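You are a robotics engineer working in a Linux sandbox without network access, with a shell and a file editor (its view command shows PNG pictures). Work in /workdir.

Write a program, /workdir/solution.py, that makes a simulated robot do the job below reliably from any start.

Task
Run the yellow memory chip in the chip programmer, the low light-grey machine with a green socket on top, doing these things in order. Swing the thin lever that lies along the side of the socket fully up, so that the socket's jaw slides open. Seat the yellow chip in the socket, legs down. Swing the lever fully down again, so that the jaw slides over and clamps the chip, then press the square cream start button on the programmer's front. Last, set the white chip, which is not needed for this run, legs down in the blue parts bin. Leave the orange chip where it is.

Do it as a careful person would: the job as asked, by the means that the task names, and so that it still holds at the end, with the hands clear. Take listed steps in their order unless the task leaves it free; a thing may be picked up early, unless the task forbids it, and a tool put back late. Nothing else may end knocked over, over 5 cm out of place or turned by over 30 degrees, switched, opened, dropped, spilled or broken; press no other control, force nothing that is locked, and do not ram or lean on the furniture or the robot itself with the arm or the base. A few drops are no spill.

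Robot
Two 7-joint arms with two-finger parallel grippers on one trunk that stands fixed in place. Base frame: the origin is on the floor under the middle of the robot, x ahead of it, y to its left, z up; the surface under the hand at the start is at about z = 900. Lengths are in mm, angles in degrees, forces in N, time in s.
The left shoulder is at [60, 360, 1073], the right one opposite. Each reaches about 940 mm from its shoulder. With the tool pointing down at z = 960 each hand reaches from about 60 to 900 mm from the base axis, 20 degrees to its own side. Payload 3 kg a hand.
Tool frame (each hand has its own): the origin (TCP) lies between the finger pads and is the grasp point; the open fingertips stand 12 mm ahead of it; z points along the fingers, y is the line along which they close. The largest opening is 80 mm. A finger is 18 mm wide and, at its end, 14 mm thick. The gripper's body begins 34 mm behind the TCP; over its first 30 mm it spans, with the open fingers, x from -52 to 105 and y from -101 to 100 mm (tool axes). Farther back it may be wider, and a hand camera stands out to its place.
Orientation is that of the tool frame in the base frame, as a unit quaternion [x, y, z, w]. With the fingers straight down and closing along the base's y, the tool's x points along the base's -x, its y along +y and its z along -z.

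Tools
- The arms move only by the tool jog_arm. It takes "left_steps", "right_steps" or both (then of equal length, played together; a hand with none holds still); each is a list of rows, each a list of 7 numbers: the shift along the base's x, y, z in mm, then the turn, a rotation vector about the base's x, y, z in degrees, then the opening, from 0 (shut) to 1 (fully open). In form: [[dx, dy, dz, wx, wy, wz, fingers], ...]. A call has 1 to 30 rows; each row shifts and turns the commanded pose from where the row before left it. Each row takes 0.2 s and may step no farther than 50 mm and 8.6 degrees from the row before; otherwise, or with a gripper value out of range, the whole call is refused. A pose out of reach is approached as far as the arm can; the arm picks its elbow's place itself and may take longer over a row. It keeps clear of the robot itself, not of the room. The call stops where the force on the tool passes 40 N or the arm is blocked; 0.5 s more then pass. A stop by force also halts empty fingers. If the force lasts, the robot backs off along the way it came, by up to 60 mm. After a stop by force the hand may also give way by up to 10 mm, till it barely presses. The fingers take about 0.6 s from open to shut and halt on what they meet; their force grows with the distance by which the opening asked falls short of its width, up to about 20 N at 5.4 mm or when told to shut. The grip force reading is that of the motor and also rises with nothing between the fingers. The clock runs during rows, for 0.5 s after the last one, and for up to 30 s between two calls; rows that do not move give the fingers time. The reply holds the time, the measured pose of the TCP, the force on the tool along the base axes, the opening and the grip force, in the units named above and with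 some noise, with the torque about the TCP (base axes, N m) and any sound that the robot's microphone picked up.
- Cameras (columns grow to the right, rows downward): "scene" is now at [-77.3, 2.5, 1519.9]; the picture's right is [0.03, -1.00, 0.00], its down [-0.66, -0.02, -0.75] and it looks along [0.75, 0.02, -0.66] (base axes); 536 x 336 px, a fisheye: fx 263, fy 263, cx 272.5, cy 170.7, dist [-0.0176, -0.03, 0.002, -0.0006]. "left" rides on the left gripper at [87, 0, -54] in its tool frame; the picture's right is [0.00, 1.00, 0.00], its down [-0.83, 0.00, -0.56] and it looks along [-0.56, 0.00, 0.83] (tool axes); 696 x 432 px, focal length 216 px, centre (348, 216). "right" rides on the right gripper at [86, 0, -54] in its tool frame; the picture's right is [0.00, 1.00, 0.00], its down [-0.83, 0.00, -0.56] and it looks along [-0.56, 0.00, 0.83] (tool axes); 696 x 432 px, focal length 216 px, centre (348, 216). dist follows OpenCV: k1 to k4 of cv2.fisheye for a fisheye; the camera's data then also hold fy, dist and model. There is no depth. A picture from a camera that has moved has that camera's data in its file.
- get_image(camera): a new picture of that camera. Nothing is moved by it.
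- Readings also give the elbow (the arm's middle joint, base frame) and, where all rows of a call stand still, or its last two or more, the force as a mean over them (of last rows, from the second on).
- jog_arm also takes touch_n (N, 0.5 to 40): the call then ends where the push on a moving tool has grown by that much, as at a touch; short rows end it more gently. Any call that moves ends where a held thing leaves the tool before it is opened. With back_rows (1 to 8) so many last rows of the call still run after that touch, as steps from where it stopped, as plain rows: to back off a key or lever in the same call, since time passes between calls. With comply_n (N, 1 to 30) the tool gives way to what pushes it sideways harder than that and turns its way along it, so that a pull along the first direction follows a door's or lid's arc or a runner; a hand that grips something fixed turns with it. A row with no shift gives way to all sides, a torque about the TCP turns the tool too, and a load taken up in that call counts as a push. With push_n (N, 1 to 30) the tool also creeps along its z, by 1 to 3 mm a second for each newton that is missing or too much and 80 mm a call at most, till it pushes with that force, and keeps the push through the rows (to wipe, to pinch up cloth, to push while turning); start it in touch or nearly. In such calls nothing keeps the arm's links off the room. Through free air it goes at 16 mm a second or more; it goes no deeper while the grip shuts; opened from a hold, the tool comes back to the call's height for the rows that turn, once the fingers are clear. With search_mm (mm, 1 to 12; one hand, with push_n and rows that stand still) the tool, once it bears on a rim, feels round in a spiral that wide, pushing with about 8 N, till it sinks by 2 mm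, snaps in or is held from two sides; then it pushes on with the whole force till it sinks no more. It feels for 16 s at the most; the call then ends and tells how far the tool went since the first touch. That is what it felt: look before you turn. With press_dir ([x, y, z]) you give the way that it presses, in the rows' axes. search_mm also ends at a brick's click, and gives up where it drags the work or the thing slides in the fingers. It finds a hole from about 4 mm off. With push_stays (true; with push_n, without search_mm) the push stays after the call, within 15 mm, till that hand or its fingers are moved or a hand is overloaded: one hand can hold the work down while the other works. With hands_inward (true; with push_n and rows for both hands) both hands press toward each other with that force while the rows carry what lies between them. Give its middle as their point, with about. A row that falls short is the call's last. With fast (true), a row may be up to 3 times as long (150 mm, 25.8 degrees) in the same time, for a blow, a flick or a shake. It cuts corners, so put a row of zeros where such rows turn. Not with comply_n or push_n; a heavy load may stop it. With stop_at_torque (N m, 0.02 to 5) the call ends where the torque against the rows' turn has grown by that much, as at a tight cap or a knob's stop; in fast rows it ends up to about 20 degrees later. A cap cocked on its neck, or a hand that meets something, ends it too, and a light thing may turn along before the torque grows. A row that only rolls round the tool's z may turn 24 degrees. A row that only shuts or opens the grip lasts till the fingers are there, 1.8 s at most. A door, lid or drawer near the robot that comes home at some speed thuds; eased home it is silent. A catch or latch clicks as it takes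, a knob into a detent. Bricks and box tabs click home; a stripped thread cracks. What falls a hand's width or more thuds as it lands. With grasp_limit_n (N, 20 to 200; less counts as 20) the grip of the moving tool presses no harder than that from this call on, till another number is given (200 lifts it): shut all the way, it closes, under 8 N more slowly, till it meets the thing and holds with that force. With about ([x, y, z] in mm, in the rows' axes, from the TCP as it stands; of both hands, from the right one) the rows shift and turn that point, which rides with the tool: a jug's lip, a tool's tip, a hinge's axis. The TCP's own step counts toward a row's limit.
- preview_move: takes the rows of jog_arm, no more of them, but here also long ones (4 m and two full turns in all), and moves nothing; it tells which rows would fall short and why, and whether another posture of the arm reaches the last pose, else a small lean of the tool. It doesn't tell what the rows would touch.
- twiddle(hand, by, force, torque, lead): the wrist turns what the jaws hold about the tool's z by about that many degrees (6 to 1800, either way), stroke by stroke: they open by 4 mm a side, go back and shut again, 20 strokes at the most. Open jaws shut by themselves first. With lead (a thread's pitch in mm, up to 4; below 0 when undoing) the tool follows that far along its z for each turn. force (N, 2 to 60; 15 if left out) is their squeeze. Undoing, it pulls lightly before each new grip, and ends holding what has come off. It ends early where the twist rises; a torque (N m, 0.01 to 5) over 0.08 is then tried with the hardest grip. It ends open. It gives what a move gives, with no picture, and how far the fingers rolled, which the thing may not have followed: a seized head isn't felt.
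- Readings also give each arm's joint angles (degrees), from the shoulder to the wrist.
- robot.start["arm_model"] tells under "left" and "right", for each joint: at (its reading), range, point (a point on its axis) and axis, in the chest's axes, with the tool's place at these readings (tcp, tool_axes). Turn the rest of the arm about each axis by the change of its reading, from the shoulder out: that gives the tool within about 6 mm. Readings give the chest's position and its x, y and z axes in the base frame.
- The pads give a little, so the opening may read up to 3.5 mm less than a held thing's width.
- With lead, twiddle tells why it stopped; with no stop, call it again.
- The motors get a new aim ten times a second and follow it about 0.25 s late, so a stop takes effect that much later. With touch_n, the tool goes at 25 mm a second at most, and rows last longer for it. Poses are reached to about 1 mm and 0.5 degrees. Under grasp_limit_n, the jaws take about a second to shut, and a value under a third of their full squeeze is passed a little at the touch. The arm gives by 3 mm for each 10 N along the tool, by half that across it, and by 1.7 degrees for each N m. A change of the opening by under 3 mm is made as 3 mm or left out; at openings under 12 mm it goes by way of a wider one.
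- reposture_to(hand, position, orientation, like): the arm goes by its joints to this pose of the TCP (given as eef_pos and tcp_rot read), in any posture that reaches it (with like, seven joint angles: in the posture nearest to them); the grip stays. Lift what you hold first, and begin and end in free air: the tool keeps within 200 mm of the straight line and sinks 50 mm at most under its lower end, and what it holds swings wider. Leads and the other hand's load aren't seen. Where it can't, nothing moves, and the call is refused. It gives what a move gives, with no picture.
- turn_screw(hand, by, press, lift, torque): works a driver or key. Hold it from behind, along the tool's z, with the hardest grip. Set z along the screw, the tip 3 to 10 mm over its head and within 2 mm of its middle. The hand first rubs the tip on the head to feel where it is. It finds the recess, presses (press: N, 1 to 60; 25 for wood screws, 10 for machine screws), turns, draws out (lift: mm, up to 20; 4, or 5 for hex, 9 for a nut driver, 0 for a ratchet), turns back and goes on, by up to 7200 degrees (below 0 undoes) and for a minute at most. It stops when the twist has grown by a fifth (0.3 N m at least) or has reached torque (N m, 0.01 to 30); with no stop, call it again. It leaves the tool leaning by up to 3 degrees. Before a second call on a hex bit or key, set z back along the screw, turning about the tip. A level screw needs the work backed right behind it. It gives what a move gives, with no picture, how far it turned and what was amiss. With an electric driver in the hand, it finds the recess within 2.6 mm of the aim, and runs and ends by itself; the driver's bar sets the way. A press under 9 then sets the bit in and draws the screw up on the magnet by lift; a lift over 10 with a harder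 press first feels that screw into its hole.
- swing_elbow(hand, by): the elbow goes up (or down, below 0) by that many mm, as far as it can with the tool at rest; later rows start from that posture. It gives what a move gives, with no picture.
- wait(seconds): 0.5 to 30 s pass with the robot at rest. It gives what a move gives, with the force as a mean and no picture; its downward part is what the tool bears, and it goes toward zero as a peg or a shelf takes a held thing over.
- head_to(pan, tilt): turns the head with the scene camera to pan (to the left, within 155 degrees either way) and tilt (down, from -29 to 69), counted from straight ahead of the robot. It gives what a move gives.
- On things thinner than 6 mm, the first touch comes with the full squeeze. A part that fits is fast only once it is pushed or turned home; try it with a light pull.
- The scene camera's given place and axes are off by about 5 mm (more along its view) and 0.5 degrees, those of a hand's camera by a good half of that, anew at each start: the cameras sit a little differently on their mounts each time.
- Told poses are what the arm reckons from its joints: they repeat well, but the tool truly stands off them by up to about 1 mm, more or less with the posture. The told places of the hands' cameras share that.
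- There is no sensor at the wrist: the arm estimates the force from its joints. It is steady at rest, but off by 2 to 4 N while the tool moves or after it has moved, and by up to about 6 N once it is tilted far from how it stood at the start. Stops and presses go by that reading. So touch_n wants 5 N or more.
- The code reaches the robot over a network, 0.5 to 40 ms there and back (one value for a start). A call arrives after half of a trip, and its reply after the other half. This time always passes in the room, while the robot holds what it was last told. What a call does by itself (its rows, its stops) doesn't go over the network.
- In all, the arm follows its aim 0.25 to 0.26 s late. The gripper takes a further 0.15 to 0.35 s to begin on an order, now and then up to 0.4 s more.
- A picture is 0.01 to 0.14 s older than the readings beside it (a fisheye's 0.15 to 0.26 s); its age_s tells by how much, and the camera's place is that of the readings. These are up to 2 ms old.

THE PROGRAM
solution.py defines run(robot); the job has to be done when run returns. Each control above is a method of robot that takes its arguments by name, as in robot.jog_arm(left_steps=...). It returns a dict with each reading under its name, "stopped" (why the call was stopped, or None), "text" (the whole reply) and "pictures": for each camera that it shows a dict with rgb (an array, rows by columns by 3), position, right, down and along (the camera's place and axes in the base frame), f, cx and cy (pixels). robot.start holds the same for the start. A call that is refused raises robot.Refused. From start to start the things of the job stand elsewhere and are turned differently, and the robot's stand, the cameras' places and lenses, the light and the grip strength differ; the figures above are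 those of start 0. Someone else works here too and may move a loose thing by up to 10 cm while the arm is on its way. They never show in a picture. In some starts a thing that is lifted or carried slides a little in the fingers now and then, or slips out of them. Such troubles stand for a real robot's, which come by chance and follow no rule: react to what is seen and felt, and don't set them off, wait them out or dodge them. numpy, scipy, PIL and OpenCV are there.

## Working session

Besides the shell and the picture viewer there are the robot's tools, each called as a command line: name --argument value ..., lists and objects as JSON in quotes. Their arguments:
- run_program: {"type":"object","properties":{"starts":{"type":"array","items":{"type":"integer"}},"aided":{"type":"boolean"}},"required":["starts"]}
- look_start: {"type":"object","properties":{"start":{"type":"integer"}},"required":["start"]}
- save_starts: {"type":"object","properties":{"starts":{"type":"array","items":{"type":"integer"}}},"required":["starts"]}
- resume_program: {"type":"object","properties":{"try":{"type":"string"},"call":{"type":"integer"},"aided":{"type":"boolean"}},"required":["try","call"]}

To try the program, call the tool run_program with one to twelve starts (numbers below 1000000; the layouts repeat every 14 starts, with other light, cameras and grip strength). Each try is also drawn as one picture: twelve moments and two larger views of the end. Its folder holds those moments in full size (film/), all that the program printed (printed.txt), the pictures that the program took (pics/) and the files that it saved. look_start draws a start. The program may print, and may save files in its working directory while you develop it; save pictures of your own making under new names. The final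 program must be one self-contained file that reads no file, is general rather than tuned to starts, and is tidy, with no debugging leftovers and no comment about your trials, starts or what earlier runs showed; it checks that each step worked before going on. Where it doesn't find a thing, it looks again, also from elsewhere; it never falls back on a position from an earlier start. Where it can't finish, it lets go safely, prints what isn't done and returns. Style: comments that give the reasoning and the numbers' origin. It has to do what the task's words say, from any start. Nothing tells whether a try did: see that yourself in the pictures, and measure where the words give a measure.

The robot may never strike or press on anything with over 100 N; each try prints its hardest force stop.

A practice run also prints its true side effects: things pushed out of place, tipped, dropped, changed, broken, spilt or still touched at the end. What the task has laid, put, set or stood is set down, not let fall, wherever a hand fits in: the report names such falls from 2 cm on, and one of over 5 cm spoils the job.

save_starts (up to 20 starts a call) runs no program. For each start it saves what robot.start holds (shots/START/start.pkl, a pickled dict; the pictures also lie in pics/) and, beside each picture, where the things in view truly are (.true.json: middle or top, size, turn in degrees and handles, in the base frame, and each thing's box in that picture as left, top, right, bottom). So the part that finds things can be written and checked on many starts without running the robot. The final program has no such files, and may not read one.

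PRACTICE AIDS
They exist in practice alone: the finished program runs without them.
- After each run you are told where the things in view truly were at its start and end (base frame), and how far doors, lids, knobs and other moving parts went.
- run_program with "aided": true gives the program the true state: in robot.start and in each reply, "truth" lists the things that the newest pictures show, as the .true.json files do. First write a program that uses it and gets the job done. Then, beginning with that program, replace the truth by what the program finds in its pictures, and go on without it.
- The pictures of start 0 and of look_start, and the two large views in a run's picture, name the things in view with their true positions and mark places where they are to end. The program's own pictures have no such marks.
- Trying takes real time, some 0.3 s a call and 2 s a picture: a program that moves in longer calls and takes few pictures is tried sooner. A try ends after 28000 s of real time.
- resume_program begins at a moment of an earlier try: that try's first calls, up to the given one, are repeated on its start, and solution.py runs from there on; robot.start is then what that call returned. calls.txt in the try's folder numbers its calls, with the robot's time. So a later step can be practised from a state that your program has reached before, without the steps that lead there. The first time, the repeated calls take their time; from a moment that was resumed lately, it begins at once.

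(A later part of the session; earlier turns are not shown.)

View /workdir/pics/m0.png

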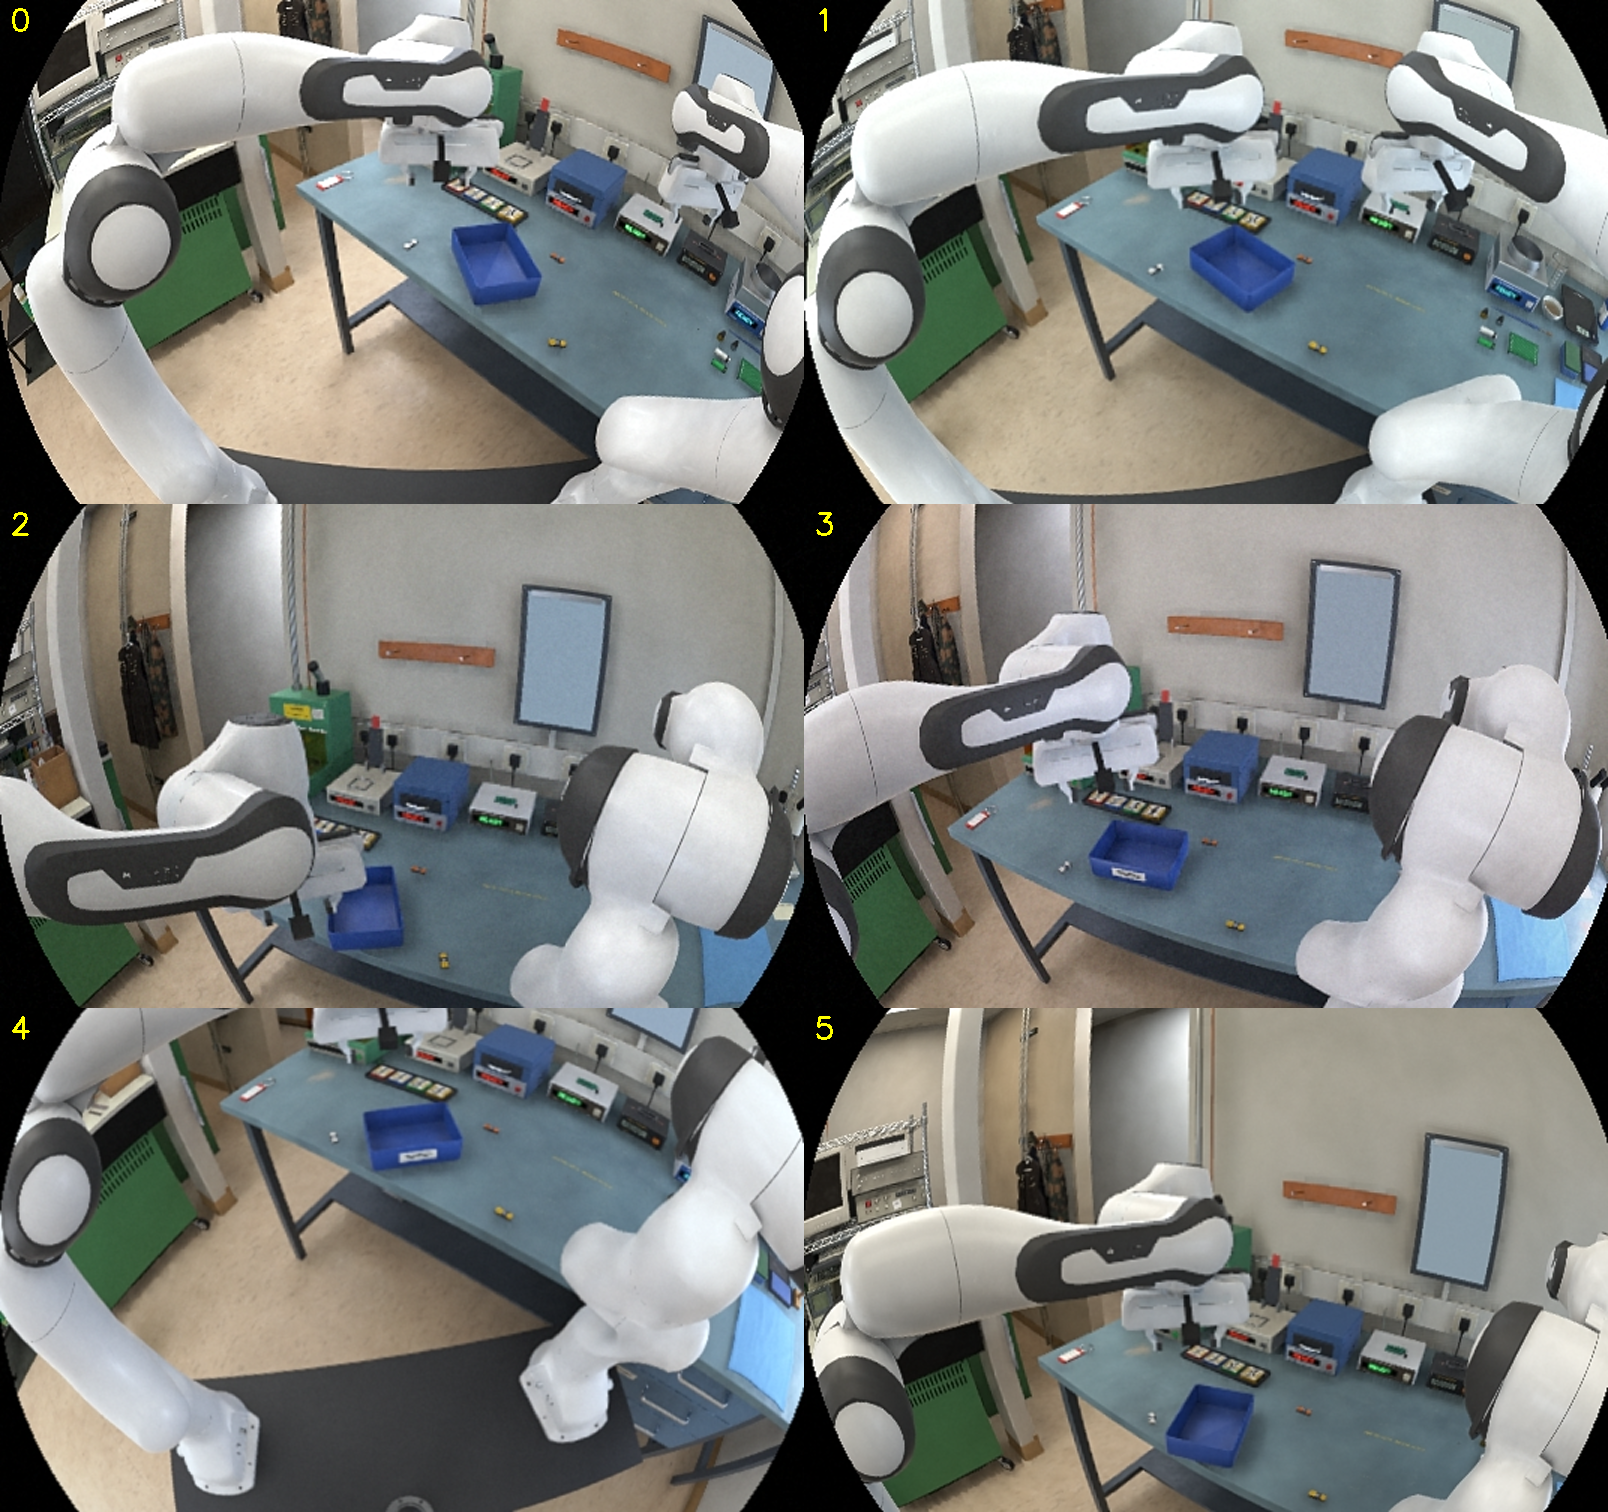

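View /workdir/pics/m1.png

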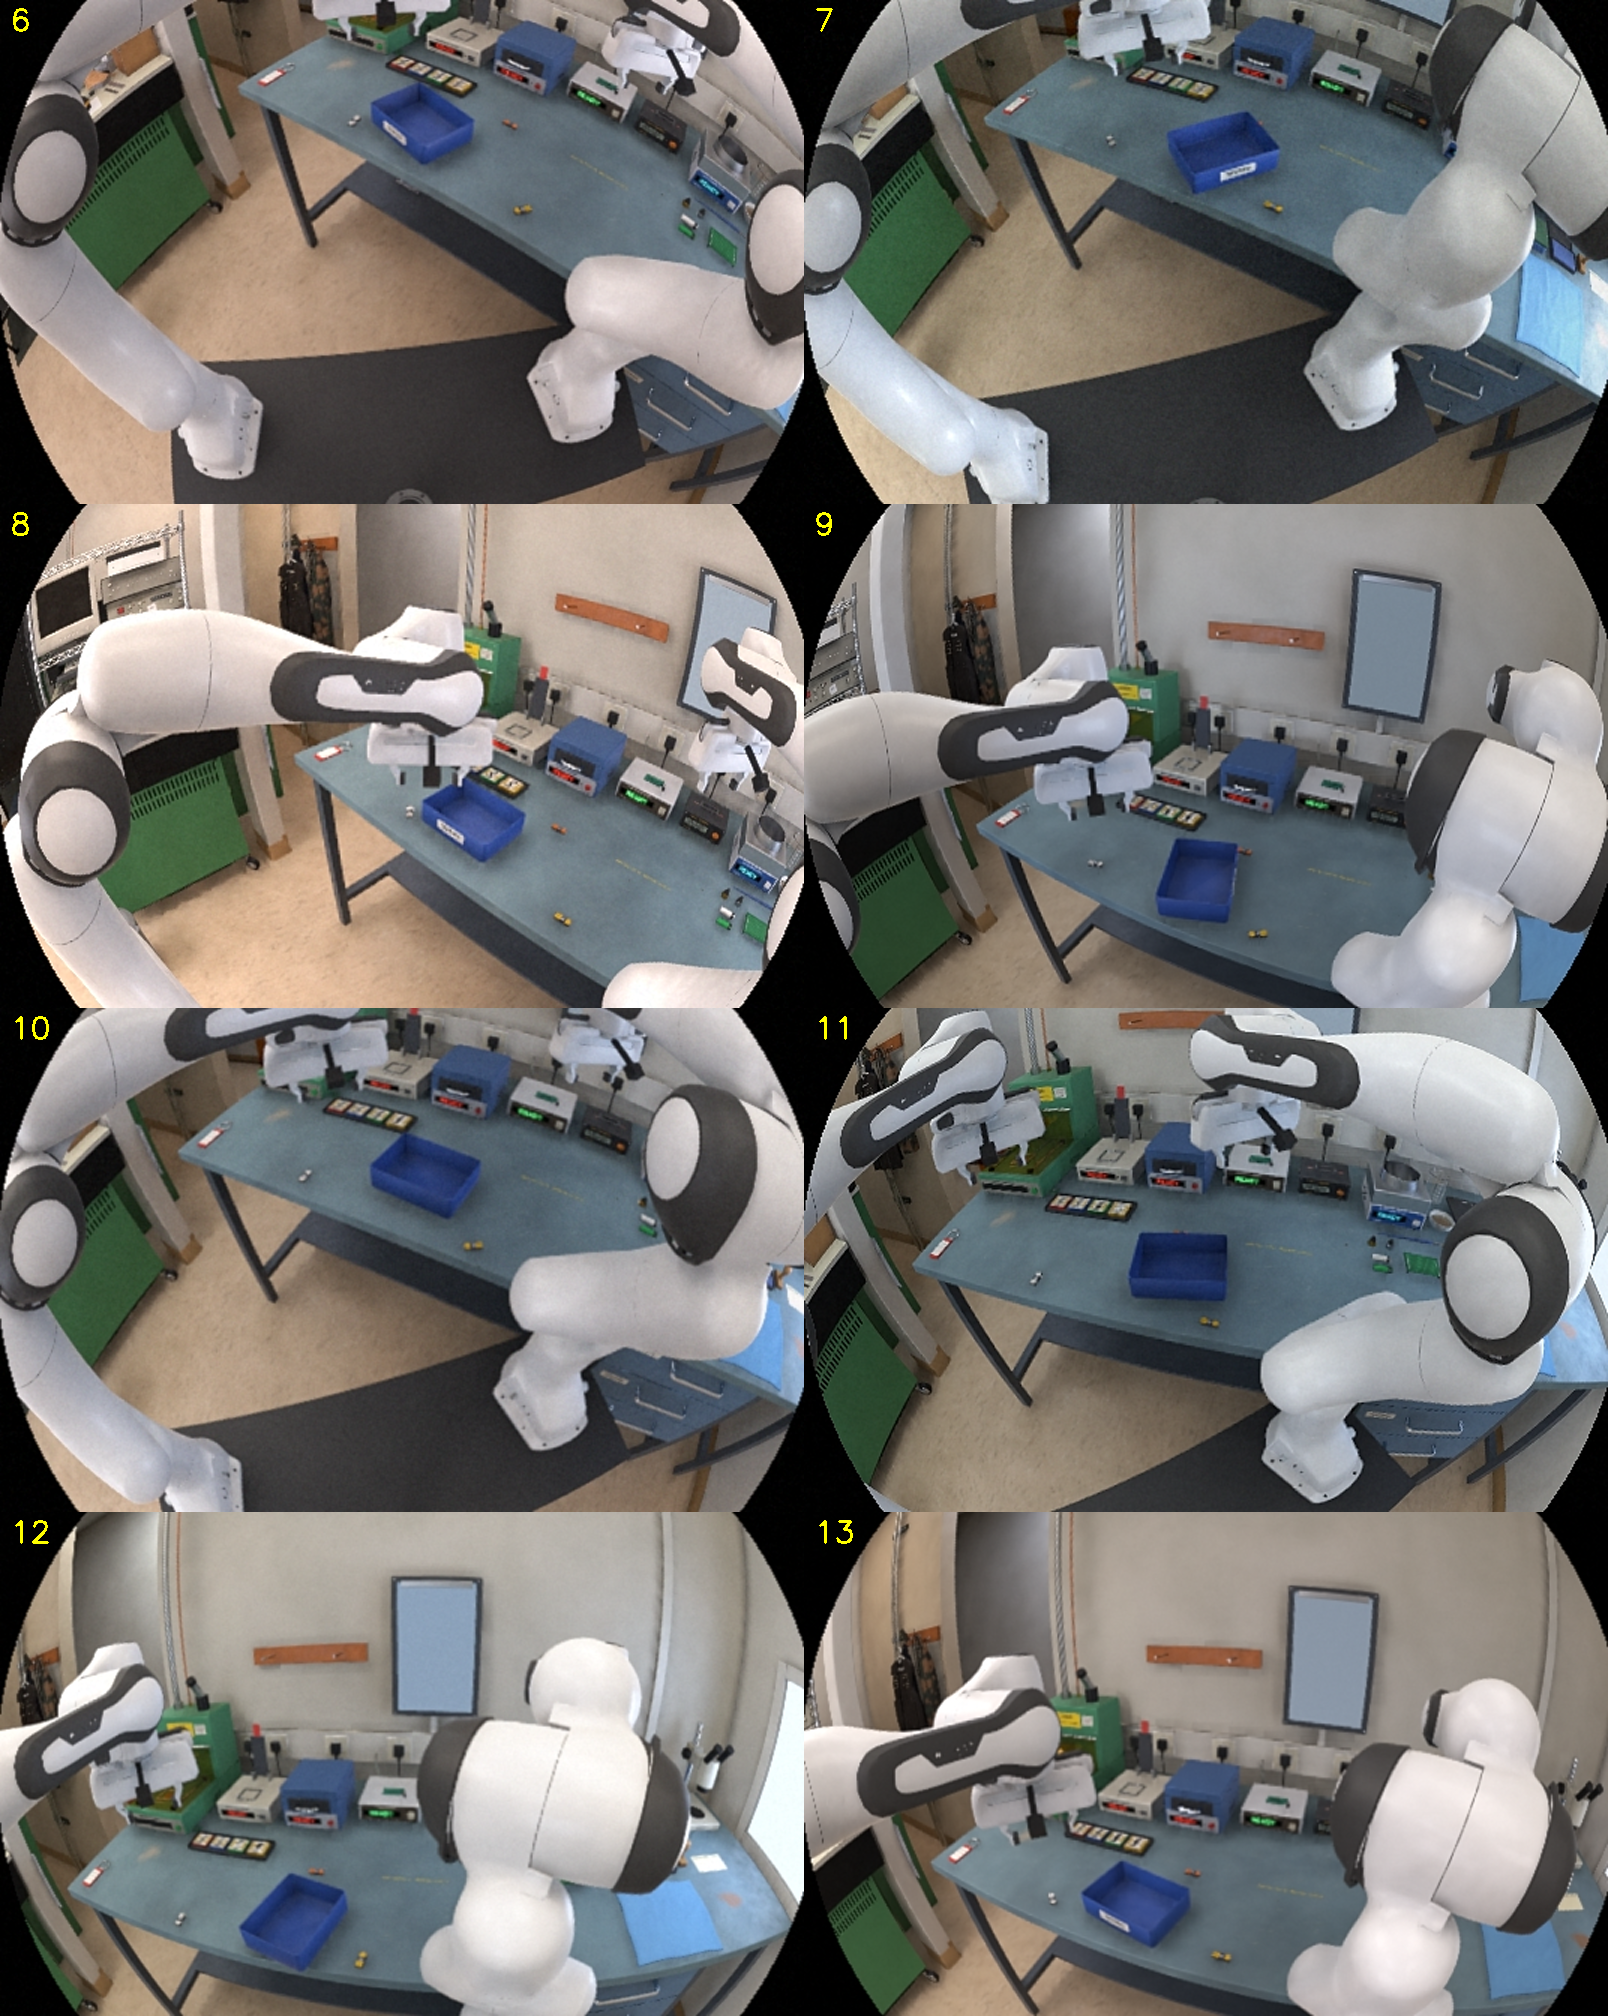

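```bash
cd /workdir; cat > lib0.py <<'E'
import numpy as np, cv2, pickle
from scipy.spatial.transform import Rotation as Rot
def down(yaw, pitch=0.0):
    # yaw: heading of the camera's view; pitch>0 leans the fingers forward
    R0=np.diag([-1.,1,-1])
    return Rot.from_euler('z',yaw,degrees=True).as_matrix()@Rot.from_euler('y',-pitch,degrees=True).as_matrix()@R0
class B:
    def __init__(s,robot):
        s.r=robot; s.last=robot.start; s.g={h:min(1,s.last[h+'_grip_width']/80) for h in('left','right')}; s.n=0
    def pose(s,h):
        return np.array(s.last[h+'_eef_pos'],float),Rot.from_quat(s.last[h+'_tcp_rot']).as_matrix()
    def move(s,h,p,R=None,g=None,step=45,**kw):
        p0,R0=s.pose(h)
        if R is None:R=R0
        if g is not None:s.g[h]=g
        d=np.array(p,float)-p0; w=Rot.from_matrix(R@R0.T).as_rotvec(degrees=True)
        n=int(max(1,np.ceil(np.linalg.norm(d)/step),np.ceil(np.linalg.norm(w)/8)))
        rows=[[*map(float,d/n),*map(float,w/n),s.g[h]]]*n
        for i in range(0,n,30):
            s.last=s.r.jog_arm(**{h+'_steps':rows[i:i+30]},**kw)
            if s.last['stopped']:break
        p1,R1=s.pose(h)
        print(h,'->',np.round(p,1),'at',p1,'err',np.round(p1-p,1),np.round(Rot.from_matrix(R1@R.T).as_rotvec(degrees=True),1),'F',s.last[h+'_ft_force'],'w',s.last[h+'_grip_width'],s.last['stopped'],s.last[h+'_joint angles'],list(s.last.get('pictures',{})))
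        return s.last
    def shot(s,cam,name):
        r=s.r.get_image(camera=cam)
        pickle.dump(r,open(name+'.pkl','wb'))
        cv2.imwrite(name+'.png',r['pictures'][cam]['rgb'][:,:,::-1])
        return r
E
cat lib0.py > solution.py; cat >> solution.py <<'E'
def run(robot):
    b=B(robot)
    u=np.array([1,-1,0])/2**.5; v=np.array([1,1,0])/2**.5; z=np.array([0,0,1.])
    S=np.array([743,-671,964.])
    r=b.move('right',S-120*u+180*z,down(-45)); print(r['text'])
    r=b.shot('right','a'); print(r['text'], r.keys())
    b.move('right',S-40*u+90*z,down(-45)); b.shot('right','b')
    b.move('right',S-0*u+50*z,down(-45)); b.shot('right','c')
    b.move('right',S-20*v+35*z,down(-45)); b.shot('right','d')
    b.move('right',S+60*z,down(-45)); 
    b.move('right',S+40*z,down(45)); b.shot('right','e')
    b.move('right',S+60*z,down(-45)); 
    b.move('right',S+40*z,down(-135)); b.shot('right','f')
    b.move('right',S+60*z,down(-45)); 
    b.move('right',S-110*u+60*z,down(-45)); b.shot('right','g')
    b.move('right',S-110*u-50*v+0*z,down(-45,30)); b.shot('right','h')
    b.move('right',S-200*u+100*z,down(-45)); 
    b.move('right',[363,-279,1050],down(-10)); b.shot('right','i')
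    b.move('right',[363,-279,950],down(-10)); b.shot('right','j')
    b.move('right',[363,-279,925],down(-10)); b.shot('right','k')
    b.move('right',[363,-279,925],down(-100)); b.shot('right','l')
    b.move('right',[363,-400,1100],down(-10))
    b.move('left',[658,21,1050],down(-45)); b.shot('left','m')
    b.move('left',[658,21,940],down(-45)); b.shot('left','n')
    b.move('left',[658,21,1100],down(-45))
E
```

```text
(no output)
```

run_program --starts '[0]' --aided true

```text
start 0: the program ran to its end; ended at 40 s after 34 calls; force stops 0; side effects: none; picture: runs/002_start0/film.png
truly, at the start (base frame, mm): boot memory chip middle [363.0, -279.0, 905.0], turned -100.0 degrees; chip socket top [743.0, -671.0, 964.0], turned -135.0 degrees; chip programmer start button middle [645.0, -664.0, 933.0], slid to -0.0 (shut 0.0, open 3.0); blank memory chip middle [658.0, 21.0, 905.0], turned -45.0 degrees; parts bin top [577.0, -169.0, 904.0], turned 12.0 degrees; rechargeable cell middle [261.0, -692.0, 907.0], turned -135.0 degrees; air nozzle middle [343.0, -746.0, 913.0], turned -135.0 degrees; rechargeable cell middle [288.0, -718.0, 907.0], turned -135.0 degrees; test memory chip middle [619.0, -343.0, 905.0], turned -135.0 degrees; cell charger start button middle [525.0, -806.0, 933.0], slid to -0.0 (shut 0.0, open 3.0); air nozzle middle [308.0, -781.0, 913.0], turned -135.0 degrees; chip eraser start button middle [755.0, -463.0, 933.0], slid to -0.0 (shut 0.0, open 3.0); socket jaw middle [749.0, -678.0, 967.0], slid to 4.3 (shut 0.0, open 4.0); cell charger middle [605.0, -816.0, 934.0], turned -45.0 degrees; resistor substrate middle [795.0, -251.0, 909.0], turned -135.0 degrees
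truly, at the end (base frame, mm): socket lever middle [696.0, -682.0, 972.0], turned to 85.0 degrees (shut 0.0, open 85.0); boot memory chip middle [363.0, -279.0, 905.0], turned -100.0 degrees; chip socket top [743.0, -671.0, 964.0], turned -135.0 degrees; blank memory chip middle [658.0, 21.0, 905.0], turned -45.0 degrees; parts bin top [577.0, -169.0, 904.0], turned 12.0 degrees; test memory chip middle [619.0, -343.0, 905.0], turned -135.0 degrees; resistor substrate middle [840.0, -206.0, 909.0], turned -135.0 degrees; resistor substrate middle [885.0, -161.0, 909.0], turned -135.0 degrees; black work tray top [863.0, -184.0, 903.0], turned -135.0 degrees; resistor substrate middle [795.0, -251.0, 909.0], turned -135.0 degrees; resistor substrate middle [931.0, -116.0, 909.0], turned -135.0 degrees; rechargeable cell middle [261.0, -692.0, 907.0], turned -135.0 degrees; rechargeable cell middle [288.0, -718.0, 907.0], turned -135.0 degrees; air nozzle middle [343.0, -746.0, 913.0], turned -135.0 degrees; air nozzle middle [308.0, -781.0, 913.0], turned -135.0 degrees; chip eraser start button middle [755.0, -463.0, 933.0], slid to -0.0 (shut 0.0, open 3.0)
truly, parts that move: chip programmer start button slides from 0 (shut) to 3 (open) mm: -0 at the start, -0 to -0 on the way, -0 at the end; cell charger start button slides from 0 (shut) to 3 (open) mm: -0 at the start, -0 to -0 on the way, -0 at the end; chip eraser start button slides from 0 (shut) to 3 (open) mm: -0 at the start, -0 to -0 on the way, -0 at the end; socket jaw slides from 0 (shut) to 4 (open) mm: 4.3 at the start, 4.3 to 4.3 on the way, 4.3 at the end; eraser drawer slides from 0 (shut) to 115 (open) mm: 0 at the start, 0 to 0 on the way, 0 at the end; socket lever turns from 0 (shut) to 85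 (open) degrees: 85 at the start, 85 to 85 on the way, 85 at the end; trim stage start button slides from 0 (shut) to 3 (open) mm: -0 at the start, -0 to -0 on the way, -0 at the end; resistance tester start button slides from 0 (shut) to 3 (open) mm: -0 at the start, -0 to -0 on the way, -0 at the end
671. 1004.] at [ 743.7 -670.5 1004.3] err [0.7 0.5 0.3] [0.1 0.1 0. ] F [-0.5, 0.6, 2.4] w 80.0 None [-31.8, 42.5, 11.5, 66.0, -8.2, 72.3, -65.7] []
right -> [ 743. -671. 1024.] at [ 742.  -671.  1023.8] err [-1.   0.  -0.2] [-0.  -0.4 -0.2] F [0.7, 0.3, 0.1] w 80.0 None [-22.5, 40.7, -3.1, 65.6, 2.2, 73.4, 19.6] []
right -> [ 743. -671. 1004.] at [ 743.8 -670.6 1004.6] err [0.8 0.4 0.6] [0.1 0.  0. ] F [1.3, 0.8, 0.9] w 80.0 None [-14.8, 42.9, -15.0, 65.9, 10.7, 72.6, 105.8] []
right -> [ 743. -671. 1024.] at [ 742.  -670.8 1022.9] err [-1.   0.2 -1.1] [-0.1 -0.1  0.2] F [1.2, 1.0, 0.6] w 80.0 None [-23.3, 41.0, -1.7, 65.1, 1.0, 73.8, 19.9] []
right -> [ 665.2 -593.2 1024. ] at [ 665.1 -592.7 1025.5] err [-0.1  0.5  1.5] [-0.1  0.  -0. ] F [1.5, 0.2, 1.1] w 80.0 None [-19.8, 19.6, -1.4, 98.9, 0.4, 61.5, 23.9] []
right -> [ 629.9 -628.6  964. ] at [ 629.3 -629.4  962.2] err [-0.6 -0.8 -1.8] [ 0.2  0.2 -0.3] F [1.9, 0.1, 0.1] w 80.0 None [-12.4, 14.6, -14.6, 127.0, -29.2, 12.2, 46.8] []
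right -> [ 601.6 -529.6 1064. ] at [ 602.3 -529.2 1064.2] err [0.7 0.4 0.2] [-0.1 -0.3  0.3] F [1.1, 0.1, -0.6] w 80.0 None [-15.0, 3.7, -2.4, 115.1, 0.1, 60.9, 27.3] []
right -> [ 363 -279 1050] at [ 362.8 -279.2 1049.8] err [-0.2 -0.2 -0.2] [ 0.   0.3 -0.1] F [-0.1, 1.5, 1.0] w 80.0 None [3.3, -43.0, 11.1, 159.8, 8.6, 63.2, 17.7] []
right -> [ 363 -279  950] at [ 363.3 -278.9  951.1] err [0.3 0.1 1.1] [ 0.1  0.2 -0.2] F [0.9, 1.9, 1.3] w 80.0 None [3.8, -31.8, 13.3, 168.6, 10.4, 43.1, 17.6] []
right -> [ 363 -279  925] at [ 362.2 -278.2  924.4] err [-0.8  0.8 -0.6] [ 0.1 -0.2 -0.1] F [0.5, -0.1, 1.5] w 80.0 None [3.8, -27.4, 14.0, 170.4, 10.8, 36.5, 17.8] []
right -> [ 363 -279  925] at [ 364.6 -279.4  925.2] err [ 1.6 -0.4  0.2] [-0.1  0.2 -0.2] F [0.2, 0.7, 1.3] w 80.0 None [-11.7, -29.7, 32.4, 169.1, 24.7, 39.5, 97.8] []
right -> [ 363 -400 1100] at [ 363.  -401.  1100.6] err [ 0.  -1.   0.6] [0.4 0.2 0.8] F [1.3, -0.6, 0.8] w 80.0 None [-3.0, -46.6, -4.2, 154.8, -2.9, 71.9, 4.3] []
left -> [ 658   21 1050] at [ 657.8   20.4 1049.9] err [-0.2 -0.6 -0.1] [ 0.2 -0.2  0.1] F [-0.2, -1.0, -0.7] w 80.0 None [27.8, 25.8, 2.4, 85.8, -1.3, 68.4, -14.6] []
left -> [658  21 940] at [658.6  20.8 940.2] err [ 0.6 -0.2  0.2] [-0.2  0.2 -0. ] F [1.1, -1.5, -0.9] w 80.0 None [27.2, 32.0, 2.7, 92.7, -1.5, 55.4, -14.6] []
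left -> [ 658   21 1100] at [ 657.1   21.6 1099.2] err [-0.9  0.6 -0.8] [-0.2  0.2 -0. ] F [1.1, -0.4, -2.3] w 80.0 None [26.8, 24.5, 3.5, 80.5, -1.3, 75.0, -14.7] []
```

```bash
cd /workdir; ls runs/002_start0 runs/002_start0/pics | head -80; head -c 4500 runs/002_start0/printed.txt; cat runs/002_start0/calls.txt | head -20
cat > view.py <<'E'
import sys,cv2,numpy as np
# view.py out cols scale files...   (pictures are turned by 180 degrees so that they read upright)
out,cols,sc=sys.argv[1],int(sys.argv[2]),float(sys.argv[3])
ims=[]
for f in sys.argv[4:]:
    im=cv2.imread(f)
    if im.shape[1]==696: im=im[::-1,::-1]
    im=cv2.resize(im,(int(696*sc),int(432*sc)),interpolation=cv2.INTER_CUBIC)
    cv2.putText(im,f.split('/')[-1],(10,25),0,0.7,(0,255,255),2); ims.append(im)
while len(ims)%cols: ims.append(ims[0]*0)
cv2.imwrite(out,np.vstack([np.hstack(ims[i:i+cols]) for i in range(0,len(ims),cols)]))
E
cd runs/002_start0; python3 ../../view.py ../../pics/v.png 2 1.3 a.png b.png c.png d.png e.png f.png
```

```text
runs/002_start0:
a.pkl
a.png
b.pkl
b.png
c.pkl
c.png
calls.txt
d.pkl
d.png
e.pkl
e.png
f.pkl
f.png
film
film.png
g.pkl
g.png
h.pkl
h.png
i.pkl
i.png
j.pkl
j.png
k.pkl
k.png
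l.pkl
l.png
m.pkl
m.png
n.pkl
n.png
pics
printed.txt
solution.py

runs/002_start0/pics:
000_left.json
000_left.png
000_right.json
000_right.png
000_scene.json
000_scene.png
002_right.json
002_right.png
004_right.json
004_right.png
007_right.json
007_right.png
009_right.json
009_right.png
013_right.json
013_right.png
017_right.json
017_right.png
020_right.json
020_right.png
023_right.json
023_right.png
026_right.json
026_right.png
028_right.json
028_right.png
031_right.json
031_right.png
033_right.json
033_right.png
037_left.json
037_left.png
039_left.json
039_left.png
right -> [ 658.1 -586.1 1144. ] at [ 658.  -586.3 1144.9] err [-0.1 -0.2  0.9] [ 0.1 -0.1  0.1] F [0.8, 0.3, 0.4] w 80.0 None [-20.5, 14.3, -0.3, 88.9, 0.1, 76.7, 24.1] []
time: 2.5
left_eef_pos: [519.1, -29.2, 1174.5]
left_tcp_rot: [-0.001, 1.0, 0.0, 0.0]
left_ft_force: [-0.2, -1.0, -1.3]
left_torque: [0.22, 0.07, 0.18]
left_grip_width: 80.0
left_gripper_force: 0.1
left_joint angles: [38.5, 7.1, 1.9, 94.2, -0.3, 78.6, 40.5]
left_elbow: [153.1, 281.9, 1375.8]
right_eef_pos: [658.0, -586.3, 1144.9]
right_tcp_rot: [0.382, 0.924, 0.001, 0.001]
right_ft_force: [0.8, 0.3, 0.4]
right_torque: [-0.03, 0.06, 0.01]
right_grip_width: 80.0
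right_gripper_force: 0.0
right_joint angles: [-20.5, 14.3, -0.3, 88.9, 0.1, 76.7, 24.1]
right_elbow: [208.1, -416.2, 1359.0]
right joints allow a turn about the tool's z of: [90.0, -240.0]
chest position: [0.0, -0.0, 1073.1]
chest axes: [[1.0, 0.0, 0.0], [0.0, 1.0, 0.0], [0.0, 0.0, 1.0]]
head pan, tilt: [1.7, 41.4]
taken dict_keys(['stopped', 'text', 'taken', 'truth', 'pictures'])
right -> [ 714.7 -642.7 1054. ] at [ 713.6 -642.9 1055.6] err [-1.1 -0.2  1.6] [ 0.1 -0.1  0.1] F [1.9, -0.2, 1.5] w 80.0 None [-22.4, 31.0, -1.4, 76.9, 0.8, 72.0, 21.0] []
right -> [ 743. -671. 1014.] at [ 744.3 -671.  1011.1] err [ 1.3  0.  -2.9] [-0.   0.3 -0.2] F [0.2, -0.7, -0.2] w 80.0 None [-23.3, 42.2, -1.7, 64.8, 1.1, 73.3, 20.3] []
right -> [ 728.9 -685.1  999. ] at [ 729.8 -684.2  998.5] err [ 0.9  0.9 -0.5] [-0.   0.3 -0.2] F [0.8, 0.1, 0.5] w 80.0 None [-24.5, 40.5, -2.0, 69.6, 1.2, 70.2, 18.8] []
right -> [ 743. -671. 1024.] at [ 742.  -672.2 1023.9] err [-1.  -1.2 -0.1] [ 0.1 -0.1  0.2] F [-0.6, -0.5, 0.2] w 80.0 None [-23.5, 41.0, -1.7, 65.0, 1.2, 73.9, 19.6] []
right -> [ 743. -671. 1004.] at [ 743.7 -670.5 1004.3] err [0.7 0.5 0.3] [0.1 0.1 0. ] F [-0.5, 0.6, 2.4] w 80.0 None [-31.8, 42.5, 11.5, 66.0, -8.2, 72.3, -65.7] []
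right -> [ 743. -671. 1024.] at [ 742.  -671.  1023.8] err [-1.   0.  -0.2] [-0.  -0.4 -0.2] F [0.7, 0.3, 0.1] w 80.0 None [-22.5, 40.7, -3.1, 65.6, 2.2, 73.4, 19.6] []
right -> [ 743. -671. 1004.] at [ 743.8 -670.6 1004.6] err [0.8 0.4 0.6] [0.1 0.  0. ] F [1.3, 0.8, 0.9] w 80.0 None [-14.8, 42.9, -15.0, 65.9, 10.7, 72.6, 105.8] []
right -> [ 743. -671. 1024.] at [ 742.  -670.8 1022.9] err [-1.   0.2 -1.1] [-0.1 -0.1  0.2] F [1.2, 1.0, 0.6] w 80.0 None [-23.3, 41.0, -1.7, 65.1, 1.0, 73.8, 19.9] []
right -> [ 665.2 -593.2 1024. ] at [ 665.1 -592.7 1025.5] err [-0.1  0.5  1.5] [-0.1  0.  -0. ] F [1.5, 0.2, 1.1] w 80.0 None [-19.8, 19.6, -1.4, 98.9, 0.4, 61.5, 23.9] []
right -> [ 629.9 -628.6  964. ] at [ 629.3 -629.4  962.2] err [-0.6 -0.8 -1.8] [ 0.2  0.2 -0.3] F [1.9, 0.1, 0.1] w 80.0 None [-12.4, 14.6, -14.6, 127.0, -29.2, 12.2, 46.8] []
right -> [ 601.6 -529.6 1064. ] at [ 602.3 -529.2 1064.2] err [0.7 0.4 0.2] [-0.1 -0.3  0.3] F [1.1, 0.1, -0.6] w 80.0 None [-15.0, 3.7, -2.4, 115.1, 0.1, 60.9, 27.3] []
right -> [ 363 -279 1050] at [ 362.8 -279.2 1049.8] err [-0.2 -0.2 -0.2] [ 0.   0.3 -0.1] F [-0.1, 1.5, 1.0] w 80.0 None [3.3, -43.0, 11.1, 159.8, 8.6, 63.2, 17.7] []
right -> [ 363 -279  950] at [ 363.3 -278.9  951.1] err [0.3 0.1 1.1] [ 0.1  0.2 -0.2] F [0.9, 1.9, 1.3] w 80.0 None [3.8, -31.8, 13.3, 168.6, 10.4, 43.1, 17.6] []
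right -> [ 363 -279  925] at [ 362.2 -278.2  924.4] err [-0.8  0.8 -0.6] [ 0.1 -0.2 -0.1] F [0.5, -0.1, 1.5] w 80.0 None [3.8, -27.4, 14.0, 170.4, 10.8, 36.5, 17.8] []
right -> [ 363 -279  925] at [ 364.6 -279.4  925.2] err [ 1.6 -0.4  0.2] [-0.1  0.2 -0.2] F [0.2, 0.7, 1.3] w 80.0 None [-11.7, -29.7, 32.4, 169.1, 24.7, 39.5, 97.8] []
right -> [ 363 -400 1100] at [ 363.  -401.  1100.6] err [ 0.  -1.   0.6] [0.4 0.2 0.8] F [1.3, -0.6, 0.8] w 80.0 None [-3.0, -46.6, -4.2, 154.8, -2.9, 71.9, 4.3] []
left -> [ 658   21 1050] at [ 657.8   20.4 1049.9] err [-0.2 -0.6 -0.1] [ 0.2 -0.2  0.1] F [-0.2, -1.0, -0.7] w 80.0 None [27.8, 25.8, 2.4, 85.8, -1.3, 68.4, -14.6] []
left -> [658  21 940] at [658.6  20.8 940.2] err [ 0.6 -0.2  0.2] [-0.2  0.2 -0. ] F [1.1, -1.5, -0.9] w 80.0 None [27.2, 32.0, 2.7, 92.7, -1.5, 55.4, -14.6] []
left -> [ 658   21 1100] at [ 657.1   21.6 1099.2] err [-0.9  0.6 -0.8] [-0.2  0.2 -0. ] F [1.1, -0.4, -2.3] w 80.0 None [26.8, 24.5, 3.5, 80.5, -1.3, 75.0, -14.7] []
1 2.5 s jog_arm
2 2.5 s get_image
3 3.6 s jog_arm
4 3.6 s get_image
5 5.4 s jog_arm
6 5.4 s get_image
7 6.8 s jog_arm
8 6.8 s get_image
9 7.6 s jog_arm
10 11.3 s jog_arm
11 11.3 s get_image
12 14.2 s jog_arm
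13 17.2 s jog_arm
14 17.2 s get_image
15 20.1 s jog_arm
16 21.4 s jog_arm
17 21.4 s get_image
18 22.9 s jog_arm
19 22.9 s get_image
20 24.3 s jog_arm
```

View /workdir/pics/v.png

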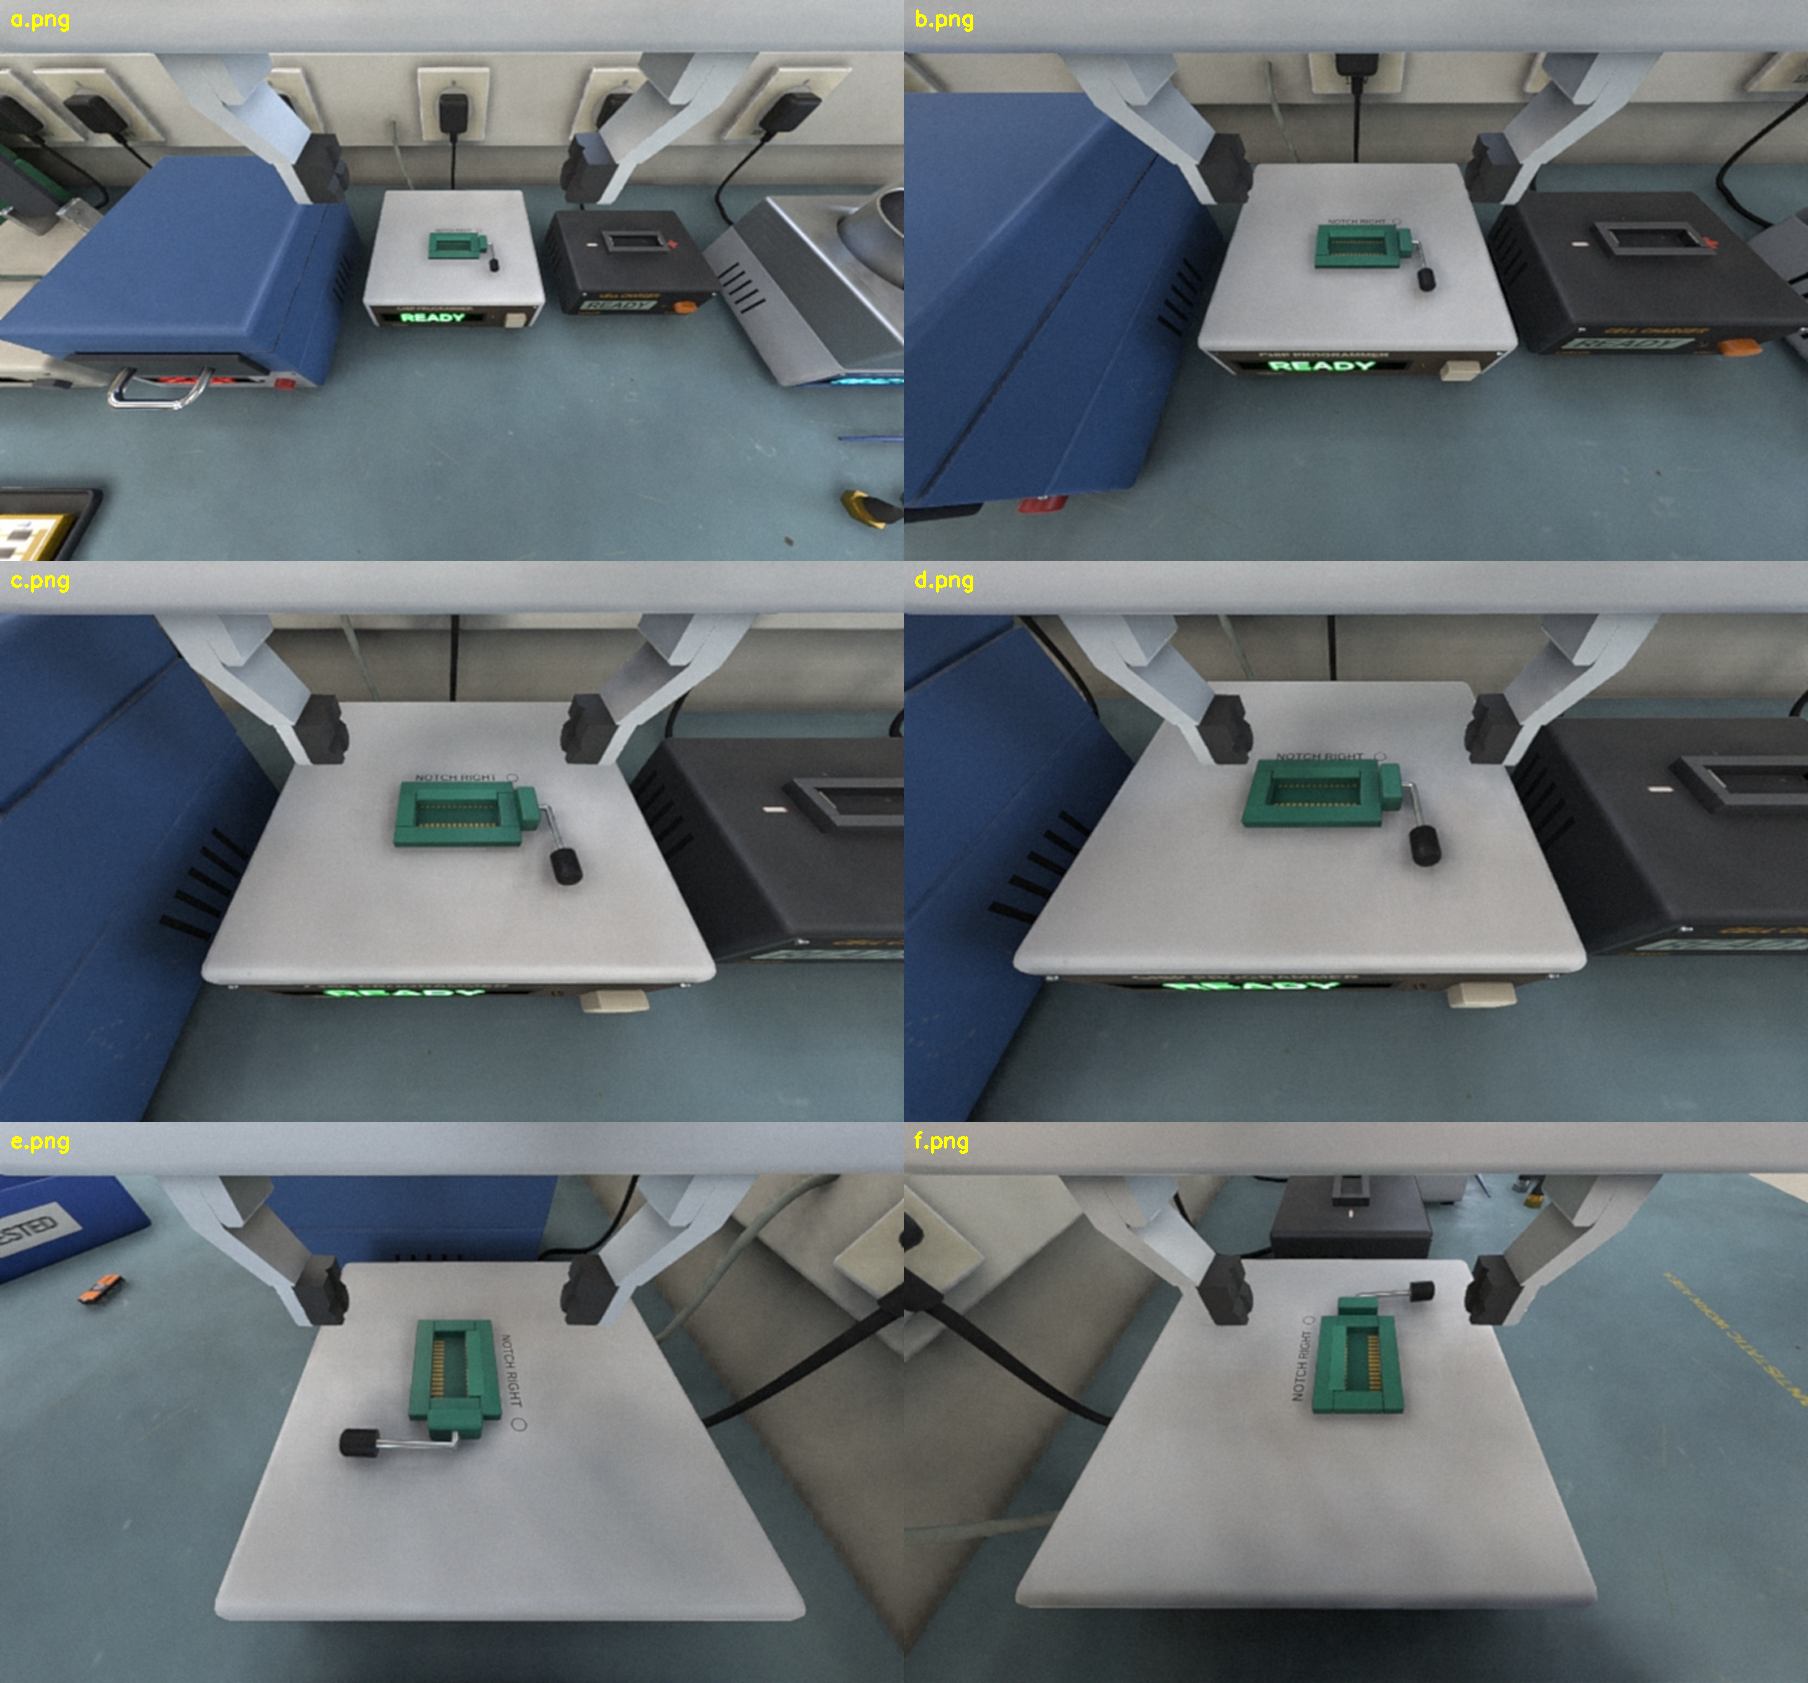

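```bash
cd /workdir/runs/002_start0; python3 - <<'E'
import cv2,numpy as np
def crop(f,x,y,w,h,s):
    im=cv2.imread(f)[::-1,::-1]
    return cv2.resize(im[y:y+h,x:x+w],None,fx=s,fy=s,interpolation=cv2.INTER_CUBIC)
a=np.hstack([crop(f,268,100,160,120,5) for f in ('j.png','k.png')])
b=np.hstack([crop(f,268,100,160,120,5) for f in ('l.png','n.png')])
c=np.hstack([crop('d.png',250,130,160,120,5),crop('f.png',280,110,160,120,5)])
cv2.imwrite('../../pics/v.png',np.vstack([a,b,c]))
E
python3 ../../view.py ../../pics/v2.png 2 1.0 g.png h.png i.png m.png
```

```text
(no output)
```

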